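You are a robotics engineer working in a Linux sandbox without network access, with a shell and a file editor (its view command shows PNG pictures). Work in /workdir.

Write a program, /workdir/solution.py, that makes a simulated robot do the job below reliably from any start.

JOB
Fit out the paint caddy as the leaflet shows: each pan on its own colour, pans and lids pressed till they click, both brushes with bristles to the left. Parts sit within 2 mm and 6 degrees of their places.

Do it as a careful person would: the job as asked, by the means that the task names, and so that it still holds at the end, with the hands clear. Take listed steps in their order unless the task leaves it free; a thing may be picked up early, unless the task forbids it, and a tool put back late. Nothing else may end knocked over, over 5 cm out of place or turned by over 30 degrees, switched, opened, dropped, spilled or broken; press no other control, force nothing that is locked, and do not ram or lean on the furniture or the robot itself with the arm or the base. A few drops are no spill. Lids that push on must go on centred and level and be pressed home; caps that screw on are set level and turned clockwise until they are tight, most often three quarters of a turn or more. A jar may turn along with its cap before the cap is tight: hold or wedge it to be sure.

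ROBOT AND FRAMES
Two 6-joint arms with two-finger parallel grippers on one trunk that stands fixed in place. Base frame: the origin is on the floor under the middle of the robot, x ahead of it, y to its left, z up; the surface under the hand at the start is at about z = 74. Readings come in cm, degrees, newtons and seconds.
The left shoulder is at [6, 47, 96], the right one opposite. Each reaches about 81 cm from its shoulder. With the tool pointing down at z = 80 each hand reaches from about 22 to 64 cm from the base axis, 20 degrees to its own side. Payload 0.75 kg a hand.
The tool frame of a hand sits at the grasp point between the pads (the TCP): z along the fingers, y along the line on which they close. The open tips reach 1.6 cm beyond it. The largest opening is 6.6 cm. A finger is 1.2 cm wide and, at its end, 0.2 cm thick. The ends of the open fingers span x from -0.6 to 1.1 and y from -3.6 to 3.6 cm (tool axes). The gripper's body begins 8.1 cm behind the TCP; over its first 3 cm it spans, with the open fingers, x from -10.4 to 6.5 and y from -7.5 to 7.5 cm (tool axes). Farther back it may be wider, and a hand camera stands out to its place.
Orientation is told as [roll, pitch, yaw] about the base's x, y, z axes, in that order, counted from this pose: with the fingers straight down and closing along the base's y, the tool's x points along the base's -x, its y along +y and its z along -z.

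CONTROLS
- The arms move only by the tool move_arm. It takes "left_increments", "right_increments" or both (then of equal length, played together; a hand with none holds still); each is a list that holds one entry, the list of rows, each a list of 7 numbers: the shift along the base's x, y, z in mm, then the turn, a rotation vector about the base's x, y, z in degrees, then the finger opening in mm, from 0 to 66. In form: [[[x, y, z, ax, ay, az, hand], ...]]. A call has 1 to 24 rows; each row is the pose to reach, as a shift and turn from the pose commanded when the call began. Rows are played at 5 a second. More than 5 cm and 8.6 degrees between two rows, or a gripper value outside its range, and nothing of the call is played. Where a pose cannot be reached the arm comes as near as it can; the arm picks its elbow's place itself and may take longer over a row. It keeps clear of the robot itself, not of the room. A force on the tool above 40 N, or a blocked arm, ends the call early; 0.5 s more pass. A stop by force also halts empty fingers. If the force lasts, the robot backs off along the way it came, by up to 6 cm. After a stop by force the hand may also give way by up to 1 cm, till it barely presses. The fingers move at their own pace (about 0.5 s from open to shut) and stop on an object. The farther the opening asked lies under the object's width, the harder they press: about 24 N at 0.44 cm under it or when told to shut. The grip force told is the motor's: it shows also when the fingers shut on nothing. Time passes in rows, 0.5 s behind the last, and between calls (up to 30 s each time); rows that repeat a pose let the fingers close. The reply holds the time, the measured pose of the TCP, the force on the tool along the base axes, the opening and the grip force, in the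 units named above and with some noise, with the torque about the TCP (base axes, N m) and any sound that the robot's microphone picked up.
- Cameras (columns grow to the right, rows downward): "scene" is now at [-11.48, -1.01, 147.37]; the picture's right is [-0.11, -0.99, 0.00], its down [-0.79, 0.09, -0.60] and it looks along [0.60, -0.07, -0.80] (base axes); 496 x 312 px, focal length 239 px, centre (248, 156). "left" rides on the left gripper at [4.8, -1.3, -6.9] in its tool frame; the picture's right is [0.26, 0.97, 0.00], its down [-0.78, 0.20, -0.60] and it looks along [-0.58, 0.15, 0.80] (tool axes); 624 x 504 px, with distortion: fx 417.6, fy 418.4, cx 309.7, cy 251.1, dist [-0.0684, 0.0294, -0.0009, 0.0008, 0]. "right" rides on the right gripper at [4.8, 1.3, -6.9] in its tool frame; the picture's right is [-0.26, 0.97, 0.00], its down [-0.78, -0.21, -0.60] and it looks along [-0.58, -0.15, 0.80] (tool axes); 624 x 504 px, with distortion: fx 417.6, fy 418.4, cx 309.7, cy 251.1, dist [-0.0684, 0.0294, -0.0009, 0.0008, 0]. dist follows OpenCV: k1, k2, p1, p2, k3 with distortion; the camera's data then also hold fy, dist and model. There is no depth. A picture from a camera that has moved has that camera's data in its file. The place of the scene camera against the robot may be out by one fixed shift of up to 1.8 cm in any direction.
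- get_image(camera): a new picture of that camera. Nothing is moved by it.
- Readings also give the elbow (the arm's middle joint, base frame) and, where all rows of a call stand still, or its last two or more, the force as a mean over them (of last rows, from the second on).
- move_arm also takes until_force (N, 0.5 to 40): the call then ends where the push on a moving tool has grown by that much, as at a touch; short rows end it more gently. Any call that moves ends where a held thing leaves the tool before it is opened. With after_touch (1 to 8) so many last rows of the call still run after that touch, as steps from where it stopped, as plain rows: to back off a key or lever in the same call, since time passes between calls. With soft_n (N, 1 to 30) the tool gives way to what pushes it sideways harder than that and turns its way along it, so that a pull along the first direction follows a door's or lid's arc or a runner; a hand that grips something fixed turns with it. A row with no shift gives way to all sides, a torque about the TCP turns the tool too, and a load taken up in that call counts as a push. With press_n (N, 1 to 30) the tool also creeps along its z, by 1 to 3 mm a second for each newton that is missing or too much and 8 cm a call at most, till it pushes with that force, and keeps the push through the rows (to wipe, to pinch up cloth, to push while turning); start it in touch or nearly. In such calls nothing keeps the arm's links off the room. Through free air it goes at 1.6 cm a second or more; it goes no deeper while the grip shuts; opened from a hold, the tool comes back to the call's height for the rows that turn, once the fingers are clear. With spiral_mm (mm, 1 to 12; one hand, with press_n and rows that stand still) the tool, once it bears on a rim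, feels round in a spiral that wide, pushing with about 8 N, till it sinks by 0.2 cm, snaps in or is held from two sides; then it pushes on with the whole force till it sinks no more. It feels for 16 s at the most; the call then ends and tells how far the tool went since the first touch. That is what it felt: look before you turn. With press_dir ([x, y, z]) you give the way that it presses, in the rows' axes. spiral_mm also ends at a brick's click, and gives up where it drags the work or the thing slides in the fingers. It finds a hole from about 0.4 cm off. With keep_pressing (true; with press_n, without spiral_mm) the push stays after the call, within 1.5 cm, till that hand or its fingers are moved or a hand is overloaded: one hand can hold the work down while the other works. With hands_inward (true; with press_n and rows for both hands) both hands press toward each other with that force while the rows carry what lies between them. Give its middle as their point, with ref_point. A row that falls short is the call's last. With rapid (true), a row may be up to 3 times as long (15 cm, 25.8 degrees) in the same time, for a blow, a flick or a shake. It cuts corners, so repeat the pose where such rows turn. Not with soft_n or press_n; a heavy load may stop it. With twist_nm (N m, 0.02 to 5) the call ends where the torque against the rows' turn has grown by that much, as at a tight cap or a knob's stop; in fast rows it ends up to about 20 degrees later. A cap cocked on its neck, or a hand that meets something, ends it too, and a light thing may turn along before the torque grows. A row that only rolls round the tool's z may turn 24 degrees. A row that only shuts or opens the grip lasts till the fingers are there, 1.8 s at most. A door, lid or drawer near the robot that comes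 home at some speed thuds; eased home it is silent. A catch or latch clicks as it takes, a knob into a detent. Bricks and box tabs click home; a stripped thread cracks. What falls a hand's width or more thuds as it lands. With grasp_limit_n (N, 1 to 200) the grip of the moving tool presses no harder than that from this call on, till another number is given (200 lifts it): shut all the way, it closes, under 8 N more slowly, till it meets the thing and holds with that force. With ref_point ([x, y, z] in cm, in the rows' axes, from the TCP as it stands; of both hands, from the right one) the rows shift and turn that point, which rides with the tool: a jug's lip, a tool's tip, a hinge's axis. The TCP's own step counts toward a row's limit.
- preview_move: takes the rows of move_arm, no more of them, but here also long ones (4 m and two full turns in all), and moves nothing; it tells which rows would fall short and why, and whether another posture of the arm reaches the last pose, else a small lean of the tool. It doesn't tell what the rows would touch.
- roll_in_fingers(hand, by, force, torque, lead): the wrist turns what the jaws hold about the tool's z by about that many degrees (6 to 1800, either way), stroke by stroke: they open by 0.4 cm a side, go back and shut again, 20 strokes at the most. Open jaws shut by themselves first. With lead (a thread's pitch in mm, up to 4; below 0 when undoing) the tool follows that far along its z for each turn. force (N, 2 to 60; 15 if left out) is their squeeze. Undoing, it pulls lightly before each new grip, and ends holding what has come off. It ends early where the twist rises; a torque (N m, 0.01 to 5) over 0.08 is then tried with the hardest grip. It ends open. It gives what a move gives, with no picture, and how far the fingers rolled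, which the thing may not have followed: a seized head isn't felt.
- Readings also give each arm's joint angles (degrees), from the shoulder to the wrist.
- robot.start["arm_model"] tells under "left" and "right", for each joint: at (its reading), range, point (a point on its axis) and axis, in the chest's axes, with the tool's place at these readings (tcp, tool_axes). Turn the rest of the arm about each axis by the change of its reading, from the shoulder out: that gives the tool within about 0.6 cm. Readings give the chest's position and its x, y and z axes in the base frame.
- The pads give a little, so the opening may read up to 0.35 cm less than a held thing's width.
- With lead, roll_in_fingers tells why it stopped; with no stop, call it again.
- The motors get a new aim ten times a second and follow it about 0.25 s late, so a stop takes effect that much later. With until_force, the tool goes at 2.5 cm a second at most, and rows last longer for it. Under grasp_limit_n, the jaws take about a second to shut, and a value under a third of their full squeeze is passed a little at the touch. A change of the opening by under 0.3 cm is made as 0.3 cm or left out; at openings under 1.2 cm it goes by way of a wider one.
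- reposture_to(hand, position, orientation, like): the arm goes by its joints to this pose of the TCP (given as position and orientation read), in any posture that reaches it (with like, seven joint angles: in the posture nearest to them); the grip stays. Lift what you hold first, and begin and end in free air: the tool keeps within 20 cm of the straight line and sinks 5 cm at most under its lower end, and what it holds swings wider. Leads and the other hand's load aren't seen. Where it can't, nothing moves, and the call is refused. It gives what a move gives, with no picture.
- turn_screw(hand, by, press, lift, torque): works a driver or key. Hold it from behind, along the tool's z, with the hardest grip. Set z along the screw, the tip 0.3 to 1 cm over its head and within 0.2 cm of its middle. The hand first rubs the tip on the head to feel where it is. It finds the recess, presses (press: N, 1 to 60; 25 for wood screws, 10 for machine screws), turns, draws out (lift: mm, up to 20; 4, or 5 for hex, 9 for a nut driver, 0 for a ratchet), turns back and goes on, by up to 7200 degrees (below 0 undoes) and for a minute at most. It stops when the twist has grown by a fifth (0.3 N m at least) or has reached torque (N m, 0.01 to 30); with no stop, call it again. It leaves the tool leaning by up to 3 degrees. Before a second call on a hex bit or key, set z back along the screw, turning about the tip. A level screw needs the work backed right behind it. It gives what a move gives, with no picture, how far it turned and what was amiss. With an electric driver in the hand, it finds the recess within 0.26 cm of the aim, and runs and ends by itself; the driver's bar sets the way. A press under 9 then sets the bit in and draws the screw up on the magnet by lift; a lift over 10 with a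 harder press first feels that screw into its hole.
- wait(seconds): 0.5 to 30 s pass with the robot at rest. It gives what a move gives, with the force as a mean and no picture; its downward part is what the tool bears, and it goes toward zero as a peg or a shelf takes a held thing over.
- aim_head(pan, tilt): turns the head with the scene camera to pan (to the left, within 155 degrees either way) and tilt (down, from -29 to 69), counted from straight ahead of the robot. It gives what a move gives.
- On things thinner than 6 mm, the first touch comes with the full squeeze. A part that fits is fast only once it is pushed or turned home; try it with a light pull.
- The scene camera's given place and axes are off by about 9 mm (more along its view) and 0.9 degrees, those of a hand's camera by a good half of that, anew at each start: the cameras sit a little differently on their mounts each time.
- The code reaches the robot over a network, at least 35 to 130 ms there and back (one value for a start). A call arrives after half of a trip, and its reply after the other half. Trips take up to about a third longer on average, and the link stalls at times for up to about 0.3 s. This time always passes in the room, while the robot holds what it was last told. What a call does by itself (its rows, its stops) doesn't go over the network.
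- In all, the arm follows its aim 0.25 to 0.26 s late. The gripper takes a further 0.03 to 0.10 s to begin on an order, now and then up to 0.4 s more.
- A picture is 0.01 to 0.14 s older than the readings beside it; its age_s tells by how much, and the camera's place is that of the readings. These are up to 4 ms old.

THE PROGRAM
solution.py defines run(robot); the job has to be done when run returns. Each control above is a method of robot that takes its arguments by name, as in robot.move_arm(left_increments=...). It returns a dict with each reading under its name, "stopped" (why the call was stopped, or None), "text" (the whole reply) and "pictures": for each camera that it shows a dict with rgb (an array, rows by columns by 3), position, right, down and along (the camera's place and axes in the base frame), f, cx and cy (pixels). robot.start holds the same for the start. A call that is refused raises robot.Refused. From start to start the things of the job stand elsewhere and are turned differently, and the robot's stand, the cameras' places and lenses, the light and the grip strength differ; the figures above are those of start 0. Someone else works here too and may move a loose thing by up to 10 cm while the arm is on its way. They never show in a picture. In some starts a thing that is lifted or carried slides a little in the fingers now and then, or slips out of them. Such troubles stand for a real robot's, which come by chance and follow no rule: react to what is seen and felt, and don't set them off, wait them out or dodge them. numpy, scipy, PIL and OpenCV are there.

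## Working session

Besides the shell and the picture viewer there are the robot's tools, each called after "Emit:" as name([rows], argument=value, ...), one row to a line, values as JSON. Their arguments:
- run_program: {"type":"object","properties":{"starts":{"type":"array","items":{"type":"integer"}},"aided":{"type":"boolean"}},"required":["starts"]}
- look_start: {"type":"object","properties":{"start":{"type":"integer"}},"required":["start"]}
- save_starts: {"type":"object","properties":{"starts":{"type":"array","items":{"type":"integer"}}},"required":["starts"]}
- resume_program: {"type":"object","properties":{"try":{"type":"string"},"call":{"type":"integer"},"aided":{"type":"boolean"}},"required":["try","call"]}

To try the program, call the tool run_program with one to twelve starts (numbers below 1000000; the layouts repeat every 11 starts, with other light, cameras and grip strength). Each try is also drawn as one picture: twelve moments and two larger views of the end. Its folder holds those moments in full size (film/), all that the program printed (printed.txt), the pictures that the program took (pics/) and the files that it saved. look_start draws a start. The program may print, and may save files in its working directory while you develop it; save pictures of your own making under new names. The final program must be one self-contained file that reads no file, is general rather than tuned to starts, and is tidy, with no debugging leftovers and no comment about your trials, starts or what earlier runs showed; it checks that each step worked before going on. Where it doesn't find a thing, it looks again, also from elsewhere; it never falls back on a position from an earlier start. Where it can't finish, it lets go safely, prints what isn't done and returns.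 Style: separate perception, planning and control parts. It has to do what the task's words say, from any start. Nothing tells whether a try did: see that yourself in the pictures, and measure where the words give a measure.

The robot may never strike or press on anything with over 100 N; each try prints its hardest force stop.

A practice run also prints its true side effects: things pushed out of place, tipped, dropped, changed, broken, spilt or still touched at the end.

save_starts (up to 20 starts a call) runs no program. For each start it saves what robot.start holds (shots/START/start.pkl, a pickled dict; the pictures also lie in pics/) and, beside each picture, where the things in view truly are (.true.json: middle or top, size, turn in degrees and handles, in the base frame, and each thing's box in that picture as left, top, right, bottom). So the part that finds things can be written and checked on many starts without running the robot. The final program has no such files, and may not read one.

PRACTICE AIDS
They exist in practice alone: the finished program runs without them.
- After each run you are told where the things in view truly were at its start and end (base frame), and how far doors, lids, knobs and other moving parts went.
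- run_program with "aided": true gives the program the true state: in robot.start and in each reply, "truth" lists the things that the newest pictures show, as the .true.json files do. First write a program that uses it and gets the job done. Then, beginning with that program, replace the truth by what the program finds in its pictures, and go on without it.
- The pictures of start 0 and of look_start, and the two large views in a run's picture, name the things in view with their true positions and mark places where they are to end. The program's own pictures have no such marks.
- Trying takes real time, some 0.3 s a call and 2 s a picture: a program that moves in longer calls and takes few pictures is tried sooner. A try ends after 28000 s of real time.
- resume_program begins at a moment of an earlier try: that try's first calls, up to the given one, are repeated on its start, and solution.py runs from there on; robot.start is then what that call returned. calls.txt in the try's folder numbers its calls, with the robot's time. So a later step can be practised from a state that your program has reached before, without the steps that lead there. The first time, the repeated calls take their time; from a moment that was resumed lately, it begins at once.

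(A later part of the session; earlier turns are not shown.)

```bash
cd /workdir && ls -la . src dev tmp runs && cat build.sh && wc -l src/* dev/*.py
```

```text
.:
total 48
drwxr-xr-x  9 agent agent 4096 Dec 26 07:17 .
drwxr-xr-x 22 root  root  4096 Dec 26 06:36 ..
-rwxr-xr-x  1 agent agent   58 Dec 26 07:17 build.sh
drwxr-xr-x  3 agent agent 4096 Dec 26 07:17 dev
drwxr-xr-x  2 agent agent 4096 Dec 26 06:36 pics
drwxr-xr-x  8 agent agent 4096 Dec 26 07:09 runs
drwxr-xr-x 33 agent agent 4096 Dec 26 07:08 shots
-rw-r--r--  1 agent agent 1380 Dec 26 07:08 solution.py
drwxr-xr-x  2 agent agent 4096 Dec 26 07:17 src
drwxr-xr-x  3 agent agent 4096 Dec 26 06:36 start0
drwxr-xr-x  2 agent agent 4096 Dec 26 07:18 tmp

dev:
total 48
drwxr-xr-x 3 agent agent  4096 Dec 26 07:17 .
drwxr-xr-x 9 agent agent  4096 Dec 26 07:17 ..
drwxr-xr-x 2 agent agent  4096 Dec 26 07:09 __pycache__
-rw-r--r-- 1 agent agent 20069 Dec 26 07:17 core.py
-rw-r--r-- 1 agent agent  1312 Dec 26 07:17 dbg.py
-rw-r--r-- 1 agent agent  5640 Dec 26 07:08 lib.py
-rw-r--r-- 1 agent agent  1273 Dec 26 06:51 vis.py

runs:
total 32
drwxr-xr-x 8 agent agent 4096 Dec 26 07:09 .
drwxr-xr-x 9 agent agent 4096 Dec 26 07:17 ..
drwxr-xr-x 3 agent agent 4096 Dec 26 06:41 002_start1
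drwxr-xr-x 4 agent agent 4096 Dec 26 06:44 003_start0
drwxr-xr-x 4 agent agent 4096 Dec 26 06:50 004_start0
drwxr-xr-x 4 agent agent 4096 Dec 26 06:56 005_start0
drwxr-xr-x 4 agent agent 4096 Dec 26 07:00 006_start0
drwxr-xr-x 4 agent agent 4096 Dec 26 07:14 008_start9

src:
total 32
drwxr-xr-x 2 agent agent 4096 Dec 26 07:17 .
drwxr-xr-x 9 agent agent 4096 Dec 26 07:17 ..
-rw-r--r-- 1 agent agent 2276 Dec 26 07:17 a_head.py
-rw-r--r-- 1 agent agent 8155 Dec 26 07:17 b_shapes.py
-rw-r--r-- 1 agent agent 9638 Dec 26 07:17 c_view.py

tmp:
total 10732
drwxr-xr-x 2 agent agent    4096 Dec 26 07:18 .
drwxr-xr-x 9 agent agent    4096 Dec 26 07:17 ..
-rw-r--r-- 1 agent agent 2828476 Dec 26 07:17 a.png
-rw-r--r-- 1 agent agent     645 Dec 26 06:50 an1.py
-rw-r--r-- 1 agent agent    1030 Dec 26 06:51 an2.py
-rw-r--r-- 1 agent agent    1203 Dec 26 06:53 an3.py
-rw-r--r-- 1 agent agent    1041 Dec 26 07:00 an4.py
-rw-r--r-- 1 agent agent    1106 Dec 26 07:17 an5.py
-rw-r--r-- 1 agent agent    1689 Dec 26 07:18 an6.py
-rw-r--r-- 1 agent agent 2762008 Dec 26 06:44 b.png
-rw-r--r-- 1 agent agent    1080 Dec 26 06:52 calib.pkl
-rw-r--r-- 1 agent agent    7014 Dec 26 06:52 calib.py
-rw-r--r-- 1 agent agent 2763971 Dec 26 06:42 m0.png
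-rw-r--r-- 1 agent agent 2349955 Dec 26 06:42 m1.png
-rw-r--r-- 1 agent agent     459 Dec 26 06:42 mont.py
-rw-r--r-- 1 agent agent  227627 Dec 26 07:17 poses9.pkl
#!/bin/bash
cd /workdir; cat src/[a-z]_*.py > dev/core.py
   91 src/a_head.py
  167 src/b_shapes.py
  180 src/c_view.py
  438 dev/core.py
   21 dev/dbg.py
  100 dev/lib.py
   23 dev/vis.py
 1020 total
```

```bash
cd /workdir && cat src/a_head.py src/b_shapes.py
```

```text
"""Fits out the paint caddy as its leaflet shows.

Parts of this file: geometry, shapes of the things, perception, arm control, planning, the job.
Lengths are in cm and angles in degrees; poses are 4 x 4 matrices.
"""
from dataclasses import dataclass

import cv2
import numpy as np
from scipy.optimize import least_squares
from scipy.spatial.transform import Rotation

# ======================================================================================
# Geometry
# ======================================================================================

UP = np.array([0.0, 0.0, 1.0])
TOOL_DOWN = np.diag([-1.0, 1.0, -1.0])


def turn(vector):
    return Rotation.from_rotvec(vector, degrees=True).as_matrix()


def turn_of(matrix):
    return Rotation.from_matrix(matrix[:3, :3]).as_rotvec(degrees=True)


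def pose(position=(0, 0, 0), rotation=None):
    out = np.eye(4)
    out[:3, 3] = position
    if rotation is not None:
        out[:3, :3] = rotation
    return out


def flat_pose(x, y, z, yaw):
    return pose((x, y, z), turn([0, 0, yaw]))


def nudge(six):
    """The pose for a shift followed by a rotation vector."""
    return pose(six[:3], turn(six[3:]))


def inverse(t):
    return pose(-t[:3, :3].T @ t[:3, 3], t[:3, :3].T)


def carry(t, points):
    return np.asarray(points, float) @ t[:3, :3].T + t[:3, 3]


def shifted(t, shift):
    return pose(t[:3, 3] + shift, t[:3, :3])


def gap(start, goal):
    """Shift and rotation vector from one pose to another, in the axes both are given in."""
    return np.r_[goal[:3, 3] - start[:3, 3], turn_of(goal[:3, :3] @ start[:3, :3].T)]


def advanced(t, six):
    return pose(t[:3, 3] + six[:3], turn(six[3:]) @ t[:3, :3])


def yaw_of(t):
    return np.degrees(np.arctan2(t[1, 0], t[0, 0]))


def tilt_of(t):
    return np.degrees(np.arccos(np.clip(t[2, 2], -1, 1)))


def wrapped(angle, period=360.0):
    return (angle + period / 2) % period - period / 2


def unit(v):
    return v / (np.linalg.norm(v, axis=-1, keepdims=True) + 1e-12)


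def heading(angle):
    angle = np.radians(angle)
    return np.stack([np.cos(angle), np.sin(angle), 0 * angle], -1)


def box_corners(low, high):
    return np.array([(x, y, z) for x in (low[0], high[0]) for y in (low[1], high[1]) for z in (low[2], high[2])])


# ======================================================================================
# Shapes of the things
# ======================================================================================

TABLE_Z = 74.0
BOARD = np.array([15.6, 9.25])          # half sizes; the caddy's frame lies in its top face
BOARD_THICK = 1.6
RECESS = 0.5                            # depth of slots and wells
SLOT = np.array([1.04, 1.63])
LABEL = np.array([0.81, 1.39])
WELL_RADIUS = 2.04
PAN = np.array([1.0, 1.6])
PAN_HEIGHT = 1.55
PAINT = np.array([0.88, 1.48])
PAN_BAND = (0.55, 1.35)
COLOURS = ["white", "yellow", "orange", "red", "pink", "purple", "blue", "teal", "green", "gold", "brown", "black"]
SLOTS = {name: np.array([-13.3 + 2.9 * (i % 6), 5.95 if i < 6 else -0.05]) for i, name in enumerate(COLOURS)}
WELLS = {"dish": [(6.4, -1.75), (12.2, -1.75)], "cup": [(6.4, 5.75), (12.2, 5.75)]}

# Colours as they show when the table top shows as "table".
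PALETTE = dict(
    table=(170, 170, 170), wood=(112, 72, 52), wall=(62, 40, 30), floor=(150, 152, 160), rim=(190, 195, 210),
    white=(190, 190, 205), yellow=(190, 160, 30), orange=(190, 100, 35), red=(155, 25, 36), pink=(185, 105, 145),
    purple=(70, 32, 115), blue=(36, 62, 170), teal=(36, 128, 145), green=(55, 120, 52), gold=(145, 120, 58),
    brown=(85, 52, 44), black=(30, 31, 35), finger=(35, 36, 40))
DARK_LEVEL = 15.0


def tone(colour):
    return np.log(np.asarray(PALETTE[colour] if isinstance(colour, str) else colour, np.float32) + DARK_LEVEL)


@dataclass
class Edges:
    """Points on a thing's edges, with the way along and across each and the step in tone across it."""
    points: np.ndarray
    along: np.ndarray
    across: np.ndarray
    step: np.ndarray

    def where(self, keep):
        return Edges(self.points[keep], self.along[keep], self.across[keep], self.step[keep])

    def moved(self, t):
        return Edges(carry(t, self.points), self.along @ t[:3, :3].T, self.across @ t[:3, :3].T, self.step)

    def facing(self, eye):
        """How far the eye stands out to the outer side of each level edge, for each cm of its height."""
        sight = eye - self.points
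        return (sight * self.across).sum(1) / np.maximum(sight[:, 2], 0.1)


def joined(parts):
    return Edges(*(np.concatenate([getattr(p, name) for p in parts]) for name in ("points", "along", "across", "step")))


def make_edges(points, along, across, inner, outer):
    points = np.asarray(points, float)
    return Edges(points, *(np.broadcast_to(np.asarray(v, float), points.shape)
                           for v in (along, across, tone(outer) - tone(inner))))


def line_edges(start, end, across, inner, outer, spacing):
    start, end = np.array(start, float), np.array(end, float)
    count = max(2, int(np.linalg.norm(end - start) / spacing) + 1)
    return make_edges(np.linspace(start, end, count), unit(end - start), across, inner, outer)


def rectangle_edges(middle, half, z, inner, outer, spacing=0.3, corner=0.15):
    sides = []
    for out in np.array([(1, 0, 0), (-1, 0, 0), (0, 1, 0), (0, -1, 0)], float):
        centre = np.r_[middle, z] + out * np.r_[half, 0]
        run = np.cross(UP, out) * np.r_[half - corner, 0]
        sides.append(line_edges(centre - run, centre + run, out, inner, outer, spacing))
    return joined(sides)


def circle_edges(middle, radius, z, inner, outer, count=48):
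    out = heading(np.arange(count) * 360.0 / count)
    return make_edges(np.r_[middle, z] + radius * out, np.cross(UP, out), out, inner, outer)


def hidden_by_boxes(points, eye, boxes):
    """Which lines of sight from the points to the eye pass through one of the (low, high) boxes."""
    hidden = np.zeros(len(points), bool)
    sight = eye - points + 1e-9
    for low, high in boxes:
        a, b = (np.asarray(low) - points) / sight, (np.asarray(high) - points) / sight
        enter, leave = np.minimum(a, b).max(1), np.maximum(a, b).min(1)
        hidden |= (enter < leave) & (leave > 0) & (enter < 1)
    return hidden


def grid(middle, half, z, count):
    x, y = np.meshgrid(np.linspace(-half[0], half[0], count[0]), np.linspace(-half[1], half[1], count[1]))
    return np.c_[x.ravel() + middle[0], y.ravel() + middle[1], np.full(x.size, z)]


def pan_edges(colour, eye):
    """The borders of a pan's paint and of the band round its sides; its frame lies in its underside."""
    parts = [rectangle_edges((0, 0), PAINT, PAN_HEIGHT, colour, "rim", 0.2)]
    for z, way, other in ((PAN_BAND[0], -1, "floor"), (PAN_BAND[1], 1, "rim")):
        ring = rectangle_edges((0, 0), PAN, z, colour, other, 0.2)
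        ring = ring.where(ring.facing(eye) > 0.25)
        parts.append(Edges(ring.points, ring.along, ring.across * 0 + way * UP, ring.step))
    return joined(parts)


def caddy_edges(eye, seated=(), boxes=()):
    """The caddy's edges that show from the eye, with the pans that are seated and boxes round other things on it."""
    rim = rectangle_edges((0, 0), BOARD, 0, "wood", "table", 0.5, 0.3)
    foot = rectangle_edges((0, 0), BOARD, -BOARD_THICK, "wall", "table", 0.7, 0.3)
    parts = [rim.where(rim.facing(eye) < -0.03), foot.where(foot.facing(eye) > 0.2)]
    for colour, middle in SLOTS.items():
        if colour in seated:
            continue
        floor = [rectangle_edges(middle, SLOT, -RECESS, "floor", "wall")]
        if colour != "white":
            floor.append(rectangle_edges(middle, LABEL, -RECESS, colour, "floor", corner=0.3))
        floor = joined(floor)
        passing = floor.points + (eye - floor.points) * RECESS / (eye[2] + RECESS)
        parts.append(floor.where((np.abs(passing[:, :2] - middle) - SLOT).max(1) < -0.08))
        near = rectangle_edges(middle, SLOT, 0, "floor", "wood")
        far = rectangle_edges(middle, SLOT, 0, "wall", "wood")
        over_label = rectangle_edges(middle, SLOT, 0, colour, "wood", corner=0.6)
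        slant = near.facing(eye) * RECESS
        parts += [near.where((slant > 0.01) & (slant < 0.14)), far.where(slant < -0.15)]
        if colour not in ("brown", "orange"):
            parts.append(over_label.where(over_label.facing(eye) * RECESS > 0.3))
    for middle in WELLS["dish"] + WELLS["cup"]:
        lip = circle_edges(middle, WELL_RADIUS, 0, "wall", "wood")
        bottom = circle_edges(middle, WELL_RADIUS, -RECESS, "wood", "wall")
        parts += [lip.where(lip.facing(eye) < -0.25), bottom.where(bottom.facing(eye) < -0.25)]
    pans = {colour: (np.r_[SLOTS[colour] - PAN - 0.08, 0], np.r_[SLOTS[colour] + PAN + 0.08, PAN_HEIGHT - RECESS + 0.05])
            for colour in seated}
    edges = joined(parts)
    parts = [edges.where(~hidden_by_boxes(edges.points, eye, list(pans.values()) + list(boxes)))]
    for colour in seated:
        if colour != "white":
            top = rectangle_edges(SLOTS[colour], PAINT, PAN_HEIGHT - RECESS, colour, "rim")
            parts.append(top.where(~hidden_by_boxes(top.points, eye, boxes)))
    return joined(parts)


def caddy_patches(seated=()):
    """Points inside the caddy's coloured areas and round it, and their tones."""
    patches = [(grid(SLOTS[c], LABEL * 0.6, PAN_HEIGHT - RECESS if c in seated else -RECESS, (3, 4)), c) for c in COLOURS]
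    patches += [(grid((-6, y), (8.5, 0), 0, (20, 1)), "wood") for y in (2.95, -3.0)]
    patches += [(grid((9.3, 0), (5.5, 8), 0, (6, 8)), "wood"),
                (rectangle_edges((0, 0), BOARD - 0.5, 0, "wood", "wood", 1.0).points, "wood"),
                (rectangle_edges((0, 0), BOARD + 1.0, -BOARD_THICK / 2, "wood", "wood", 1.0).points, "table")]
    return coloured(patches)


def coloured(patches):
    return (np.concatenate([points for points, _ in patches]),
            np.concatenate([np.tile(tone(colour), (len(points), 1)) for points, colour in patches]))


def finger_hulls(opening):
    """Convex bodies, in the tool's frame, that hold the fingers."""
    blade = [(x, y, 1.6) for x in (-0.6, 0.6) for y in (0, 0.2)] + \
            [(x, y, -4.6) for x in (-1.7, 2.5) for y in (0, 1.75)]
    root = box_corners((-1.7, 0, -6.0), (3.0, 2.0, -4.0))
    return [(np.array(body) + (0, opening / 2, 0)) * (1, side, 1) for side in (-1, 1) for body in (blade, root)]
```

```bash
cd /workdir && cat src/c_view.py dev/lib.py dev/dbg.py
```

```text
# ======================================================================================
# Perception: pictures, and fitting a shape to one
# ======================================================================================

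def table_colour(rgb):
    """The colour of the lit table top in a picture that shows much of it."""
    pixels = cv2.resize(rgb, None, fx=0.25, fy=0.25, interpolation=cv2.INTER_AREA).reshape(-1, 3).astype(float)
    red, green, blue = pixels.T + 1
    pale = pixels[(red / green < 1.4) & (green / blue < 1.55) & (green / blue > 1.0) & (green > 60)]
    if len(pale) < 200:
        return None
    low, high = np.percentile(pale[:, 1], [45, 85])
    return np.median(pale[(pale[:, 1] >= low) & (pale[:, 1] <= high)], axis=0)


def chroma(tones):
    return tones - tones.mean(-1, keepdims=True)


class View:
    """One picture, with its colours evened out by the table's, and the camera's lens and pose."""

    def __init__(self, picture, white):
        self.rgb = picture["rgb"].astype(np.float32) * (np.float32(PALETTE["table"]) / np.float32(white))
        self.smooth = cv2.GaussianBlur(self.rgb, (0, 0), 0.8)
        axes = np.array([picture["right"], picture["down"], picture["along"]], float).T
        self.pose = pose(picture["position"], Rotation.from_matrix(axes).as_matrix())
        self.focal = np.array([picture["f"], picture.get("fy", picture["f"])], float)
        self.centre = np.array([picture["cx"], picture["cy"]], float) - 0.5
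        self.dist = np.array(picture.get("dist", np.zeros(5)), float)
        self.clear = np.zeros(self.rgb.shape[:2], np.uint8)
        self.clear[3:-3, 3:-3] = 1

    @property
    def eye(self):
        return self.pose[:3, 3]

    def project(self, points):
        local = (np.asarray(points, float) - self.eye) @ self.pose[:3, :3]
        depth = np.maximum(local[..., 2], 0.05)
        x, y = local[..., 0] / depth, local[..., 1] / depth
        r2 = np.minimum(x * x + y * y, 1.5)
        k1, k2, p1, p2, k3 = self.dist
        gain = 1 + r2 * (k1 + r2 * (k2 + r2 * k3))
        x0, y0 = np.clip(x, -1.2, 1.2), np.clip(y, -1.2, 1.2)
        bent = np.stack([x * gain + 2 * p1 * x0 * y0 + p2 * (r2 + 2 * x0 * x0),
                         y * gain + p1 * (r2 + 2 * y0 * y0) + 2 * p2 * x0 * y0], -1)
        return bent * self.focal + self.centre

    def rays(self, pixels):
        lens = np.array([[self.focal[0], 0, self.centre[0]], [0, self.focal[1], self.centre[1]], [0, 0, 1]])
        flat = cv2.undistortPoints(np.asarray(pixels, float).reshape(-1, 1, 2), lens, self.dist).reshape(-1, 2)
        return unit(np.c_[flat, np.ones(len(flat))] @ self.pose[:3, :3].T)

    def on_level(self, pixels, z):
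        rays = self.rays(pixels)
        return self.eye + rays * ((z - self.eye[2]) / np.minimum(rays[:, 2], -1e-3))[:, None]

    def blank(self, corners, margin=7):
        """Leaves out the part of the picture that a convex body covers."""
        corners = np.asarray(corners, float)
        share = np.linspace(0, 1, 6)[:, None, None, None]
        points = (corners[None, :, None] * share + corners[None, None] * (1 - share)).reshape(-1, 3)
        points = points[(points - self.eye) @ self.pose[:3, 2] > 0.4]
        if len(points) > 2:
            hull = cv2.convexHull(self.project(points).round().astype(np.int32))
            cv2.fillConvexPoly(self.clear, hull, 0)
            cv2.polylines(self.clear, [hull], True, 0, 2 * margin + 1)

    def sample(self, image, pixels, how=cv2.INTER_LINEAR):
        pixels = np.asarray(pixels, np.float32)
        table = pixels.reshape(-1, pixels.shape[-2], 2)
        values = cv2.remap(image, table[..., 0], table[..., 1], how, borderMode=cv2.BORDER_CONSTANT)
        return values.reshape(pixels.shape[:-1] + image.shape[2:])

    def shows(self, pixels):
        return self.sample(self.clear, pixels, cv2.INTER_NEAREST) > 0


@dataclass
class Fit:
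    """A thing's pose in one picture, the share and number of its edge points that agree, and the pose's spread."""
    pose: np.ndarray
    share: float = 0.0
    count: int = 0
    spread: np.ndarray = None


def edge_lines(view, edges):
    """Where the edge points fall in the picture, and the way across the edge there."""
    pixels = view.project(edges.points)
    along = unit(view.project(edges.points + 0.01 * edges.along) - pixels)
    normal = np.c_[along[:, 1], -along[:, 0]]
    outward = view.project(edges.points + 0.01 * edges.across) - pixels
    return pixels, normal * np.sign((normal * outward).sum(1) + 1e-12)[:, None]


def find_edges(view, edges, pixels, normal, reach):
    """Looks across each edge for its step in tone. Gives how far off it lies, and whether there is one."""
    offsets = np.arange(-reach - 2, reach + 2.1, 0.5)
    profile = view.sample(view.smooth, pixels[:, None] + offsets[None, :, None] * normal[:, None]) + DARK_LEVEL
    level = profile.mean(1, keepdims=True)
    level = 0.5 * (level + level.mean(2, keepdims=True))
    size = np.linalg.norm(edges.step, axis=1)
    signal = (profile / level * unit(edges.step)[:, None]).sum(2)
    rise, offsets = signal[:, 5:] - signal[:, :-5], (offsets[5:] + offsets[:-5]) / 2
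    inner = rise[:, 1:-1]
    peaks = np.where((inner >= rise[:, :-2]) & (inner >= rise[:, 2:]), inner, 0)
    merit = np.minimum(peaks, 0.7 * size[:, None]) * (1 - 0.45 * (offsets[1:-1] / (reach + 1)) ** 2) + 0.05 * peaks
    row, best = np.arange(len(pixels)), merit.argmax(1) + 1
    before, top, after = rise[row, best - 1], rise[row, best], rise[row, best + 1]
    offset = offsets[best] + 0.25 * np.clip((before - after) / np.minimum(before - 2 * top + after, -1e-6), -1, 1)
    return offset, peaks[row, best - 1] > np.maximum(0.2 * size, 0.05)


def fit_edges(view, shape, start, prior, reaches=(8, 6, 4, 3, 2), anchor=None):
    """Moves a shape, from the start pose on, till its edges lie on the picture's.

    shape(eye) gives the edges that show from a point in the thing's own frame. The prior tells how far
    (cm along and degrees about the base's axes) the pose may lie from the anchor, or else from the start.
    """
    anchor = start if anchor is None else anchor
    current, weight = start, np.diag(1 / np.asarray(prior, float) ** 2)
    fit = Fit(start)
    for reach in reaches:
        own = shape(carry(inverse(current), view.eye))
        if len(own.points):
            own = own.where(view.shows(view.project(carry(current, own.points))))
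        if len(own.points) < 8:
            return Fit(start)
        pixels, normal = edge_lines(view, own.moved(current))
        offset, found = find_edges(view, own, pixels, normal, reach)
        target = pixels + offset[:, None] * normal
        for _ in range(4):
            points = carry(current, own.points)
            pixels = view.project(points)
            miss = ((target - pixels) * normal).sum(1)
            slope = np.stack([((view.project(points + 0.01 * axis) - pixels) * normal).sum(1) * 100 for axis in np.eye(3)], 1)
            jacobian = np.c_[slope, np.cross(points - current[:3, 3], slope) * np.pi / 180]
            trust = found / (1 + (miss / (0.25 * reach)) ** 2) ** 2
            information = (jacobian.T * trust) @ jacobian + weight
            current = advanced(current, np.linalg.solve(
                information, (jacobian.T * trust) @ miss + weight @ gap(current, anchor)))
        agree = found & (np.abs(miss) < 1.2)
        fit = Fit(current, agree.mean(), int(agree.sum()), np.sqrt(np.diag(np.linalg.inv(information))))
    return fit


def match_patches(view, patches, start, span, spins=(0,), scales=(1,), stride=3):
    """The pose, within span pixels of the start, at which a thing's coloured patches suit the picture best."""
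    points, wanted = patches
    small = cv2.resize(view.rgb, None, fx=1 / stride, fy=1 / stride, interpolation=cv2.INTER_AREA)
    clear = cv2.resize(view.clear, small.shape[1::-1], interpolation=cv2.INTER_NEAREST) > 0
    seen = np.log(small + DARK_LEVEL)
    kinds, which = np.unique(wanted, axis=0, return_inverse=True)
    steps = int(np.ceil(span / stride))
    gains = np.zeros((len(kinds), seen.shape[0] + 4 * steps + 2, seen.shape[1] + 4 * steps + 2), np.float32)
    pad = 2 * steps + 1
    for k, kind in enumerate(kinds):
        darker = (seen - kind).mean(2)
        off = np.linalg.norm(chroma(seen - kind), axis=2) + 0.4 * np.maximum(np.abs(darker + 0.25) - 0.5, 0)
        gains[k, pad:-pad, pad:-pad] = np.where(clear, np.clip(1 - off / (0.2 + 0.25 * np.linalg.norm(chroma(kind))), -0.6, 1), 0)
    best = (-np.inf, start)
    for spin in spins:
        for scale in scales:
            trial = pose(view.eye + (start[:3, 3] - view.eye) * scale, turn([0, 0, spin]) @ start[:3, :3])
            cells = ((view.project(carry(trial, points)) + 0.5) / stride).astype(int) + pad
            inside = ((cells >= steps) & (cells < np.array(gains.shape[:0:-1]) - steps)).all(1)
            score = np.zeros((2 * steps + 1, 2 * steps + 1), np.float32)
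            for (x, y), k in zip(cells[inside], which.ravel()[inside]):
                score += gains[k, y - steps:y + steps + 1, x - steps:x + steps + 1]
            if inside.any() and score.max() > best[0]:
                shift = (np.array(np.unravel_index(score.argmax(), score.shape))[::-1] - steps) * stride
                middle = view.project(carry(trial, points[inside]).mean(0))
                old, new = view.rays([middle, middle + shift])
                swing = turn(np.degrees(np.cross(old, new)))
                best = (score.max(), pose(view.eye + swing @ (trial[:3, 3] - view.eye), swing @ trial[:3, :3]))
    return best[1], best[0]


import numpy as np, pickle, time
from scipy.spatial.transform import Rotation as Rot
R0=np.diag([-1.,1,-1])
def rpy(o): return Rot.from_euler('xyz',o,degrees=True).as_matrix()@R0
def rv(v): return Rot.from_rotvec(v,degrees=True).as_matrix()
def Rz(a): return rv([0,0,a])
class Log:
    """wraps robot, logs all calls"""
    def __init__(s,robot): s.r=robot; s.start=robot.start; s.Refused=robot.Refused; s.log=[('start',{},robot.start)]
    def __getattr__(s,n):
        def f(**kw):
            o=getattr(s.r,n)(**kw); s.log.append((n,kw,o)); return o
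        return f
    def save(s): pickle.dump(s.log,open('log.pkl','wb'))
class Kin:
    def __init__(s,start,side):
        m=start['arm_model'][side]; idx=[0,1,3,4,5,6]
        C=np.array(start['chest axes']).T; c=np.array(start['chest position'])
        s.q0=np.array(m['at'])[idx]; s.rng=np.array(m['range'])[idx]
        s.pt=np.array(m['point'])[idx]@C.T+c; s.ax=np.array(m['axis'])[idx]@C.T
        s.ax/=np.linalg.norm(s.ax,axis=1)[:,None]
        s.p0=C@np.array(m['tcp'])+c; s.R0=Rot.from_matrix(C@np.array(m['tool_axes']).T).as_matrix()
    def fk(s,q,jac=False):
        R=np.eye(3); t=np.zeros(3); A=[];P=[]
        for i in range(6):
            A.append(R@s.ax[i]); P.append(R@s.pt[i]+t)
            Ri=rv(s.ax[i]*(q[i]-s.q0[i])); t=t+R@(s.pt[i]-Ri@s.pt[i]); R=R@Ri
        p=R@s.p0+t; Rt=R@s.R0
        if not jac: return p,Rt
        A=np.array(A);P=np.array(P)
        return p,Rt,np.vstack([np.cross(A,p-P).T*np.pi/180,A.T])
    def ik(s,p,R,q):
        q=np.array(q,float)
        for it in range(60):
            pp,RR,J=s.fk(q,True)
            e=np.r_[p-pp,Rot.from_matrix(R@RR.T).as_rotvec(degrees=True)]
            if np.abs(e).max()<1e-5: break
            d=np.linalg.solve(J.T@J+1e-5*np.eye(6),J.T@e); q+=d*min(1,15/np.abs(d).max())
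        return q,np.abs(e).max()
class Arm:
    def __init__(s,robot,side):
        s.r=robot; s.side=side; s.last=robot.start; s.kin=Kin(robot.start,side)
        s.p=np.array(robot.start[side+'_position']); s.R=rpy(robot.start[side+'_orientation']); s.g=66; s.quiet=False
    @property
    def pos(s): return np.array(s.last[s.side+'_position'])
    @property
    def rot(s): return rpy(s.last[s.side+'_orientation'])
    @property
    def q(s): return np.array(s.last[s.side+'_joint angles'])[[0,1,3,4,5,6]]
    def go(s,p=None,R=None,g=None,n=None,hold=0,step=3.5,**kw):
        p=s.p if p is None else np.array(p,float); R=s.R if R is None else R
        g=s.g if g is None else g
        d=p-s.p; r=Rot.from_matrix(R@s.R.T).as_rotvec(degrees=True)
        n=n or int(max(1,np.ceil(np.linalg.norm(d)/step),np.ceil(np.linalg.norm(r)/8)))
        rows=[[*(d*10*(i+1)/n),*(r*(i+1)/n),g] for i in range(n)]
        rows+= [rows[-1]]*hold
        rows=[[float(x) for x in r] for r in rows]
        l=s.last=s.r.move_arm(**{s.side+'_increments':[rows]},**kw)
        s.p=p; s.R=R; s.g=g
        if isinstance(s.r,Log): l['cmd']=(s.side,p.copy(),R.copy())
        extra=[x for x in l['text'].split('\n') if not x.startswith(('t:','left_','right_','chest','head','left joints','right joints'))]
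        if not s.quiet or extra: print(s.side,'cmd',p.round(2),'read',l[s.side+'_position'],l[s.side+'_orientation'],'F',l[s.side+'_wrist_force'],'w',l[s.side+'_grip_width'],l['stopped'],extra)
        return l
    def pic(s):
        return s.r.get_image(camera=s.side)

class Arm2(Arm):
    """joint dead band compensated"""
    BAND=np.array([0.15,0.85,0.5,0.2,0.2,0.17])
    def __init__(s,robot,side):
        super().__init__(robot,side); s.c=np.zeros(6); s.band=s.BAND.copy(); s.upd()
    def upd(s):
        s.qr=s.kin.ik(s.pos,s.rot,s.q)[0]; s.qc=s.kin.ik(s.p,s.R,s.qr)[0]
    def to(s,p=None,R=None,g=None,n=None,hold=0,step=3.5,dead=0.02,learn=True,**kw):
        p=s.pos if p is None else np.array(p,float); R=s.rot if R is None else R; g=s.g if g is None else g
        p0,R0_=s.pos,s.rot; d=p-p0; r=Rot.from_matrix(R@R0_.T).as_rotvec(degrees=True)
        n=n or int(max(1,np.ceil(np.linalg.norm(d)/step),np.ceil(np.linalg.norm(r)/5.5)))
        if n>22:
            s.to(p0+d/2,rv(r/2)@R0_,g,step=step); return s.to(p,R,g,step=step,hold=hold,**kw)
        q=s.qr.copy(); lead=np.clip(s.qc+s.c-s.qr,-s.band,s.band); rows=[]; sg=np.zeros(6)
        for k in range(1,n+1):
            qn,e=s.kin.ik(p0+d*k/n,rv(r*k/n)@R0_,q)
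            if e>0.01: print('IK fail',e)
            mv=np.abs(qn-q)>dead/n; sg=np.where(mv,np.sign(qn-q),sg); lead=np.where(mv,sg*s.band,lead); q=qn
            pc,Rc=s.kin.fk(q-s.c+lead)
            rows.append([float(x) for x in(*((pc-s.p)*10),*Rot.from_matrix(Rc@s.R.T).as_rotvec(degrees=True),g)])
        rows+=[rows[-1]]*hold
        q0=s.qr.copy()
        l=s.last=s.r.move_arm(**{s.side+'_increments':[rows]},**kw)
        s.p,s.R,s.g=pc,Rc,g; s.upd(); l['cmd']=(s.side,pc,Rc); l['aim']=(p,R)
        if learn and not l['stopped']:
            e=s.qr-s.qc; moved=(s.qr-q0)*sg>0.06
            moved|=np.abs(s.qr-q0)>1
            s.c=np.where(moved,e+sg*s.band,np.clip(s.c,e-s.band,e+s.band))
            stuck=(~moved)&(sg!=0); s.c=np.where(stuck,e+sg*s.band,s.c)
        extra=[x for x in l['text'].split('\n') if not x.startswith(('t:','left_','right_','chest','head','left joints','right joints'))]
        if not s.quiet or extra: print(s.side,'aim',p.round(2),'err mm',((s.pos-p)*10).round(1),'deg',Rot.from_matrix(s.rot@R.T).as_rotvec(degrees=True).round(1),'dq',(q-q0).round(2),'qe',(s.qr-q).round(2),'F',l[s.side+'_wrist_force'],'w',l[s.side+'_grip_width'],l['stopped'],extra)
        return l
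def truth(o,name):
    return [t for t in o.get('truth',[]) if name in t['name']]
from core import *
import pickle
np.set_printoptions(precision=2,suppress=True,linewidth=220)
def draw(view,shape,T,k=1.5,crop=None,col=(0,255,0),im=None):
    if im is None:
        im=np.clip(view.rgb,0,255).astype(np.uint8).copy(); im[view.clear==0]=im[view.clear==0]//2+np.uint8([0,0,50])
        im=cv2.resize(im,None,fx=k,fy=k,interpolation=cv2.INTER_CUBIC)[:,:,::-1].copy()
    if shape is not None:
        e=shape(carry(inverse(T),view.eye)).moved(T)
        if len(e.points):
            px,n=edge_lines(view,e); off,ok=find_edges(view,e,px,n,2); sh=view.shows(px)
            for p,o,f,s in zip(px,off,ok,sh):
                if np.abs(p).max()<5000: cv2.circle(im,tuple((((p+.5)*k-.5)*16).round().astype(int)),16,(255,255,0) if not s else col if f and abs(o)<1.2 else (0,0,255),-1,cv2.LINE_AA,4)
    return im
def sheet(ims,cols,name='tmp/a.png'):
    ims=list(ims)
    h=max(i.shape[0] for i in ims); w=max(i.shape[1] for i in ims)
    ims=[cv2.copyMakeBorder(i,0,h-i.shape[0],0,w-i.shape[1],0) for i in ims]
    while len(ims)%cols: ims.append(ims[0]*0)
    cv2.imwrite('/workdir/'+name,np.vstack([np.hstack(ims[i:i+cols]) for i in range(0,len(ims),cols)]))
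def toolpose(o,side): return pose(o[side+'_position'],Rotation.from_euler('xyz',o[side+'_orientation'],degrees=True).as_matrix()@TOOL_DOWN)
```

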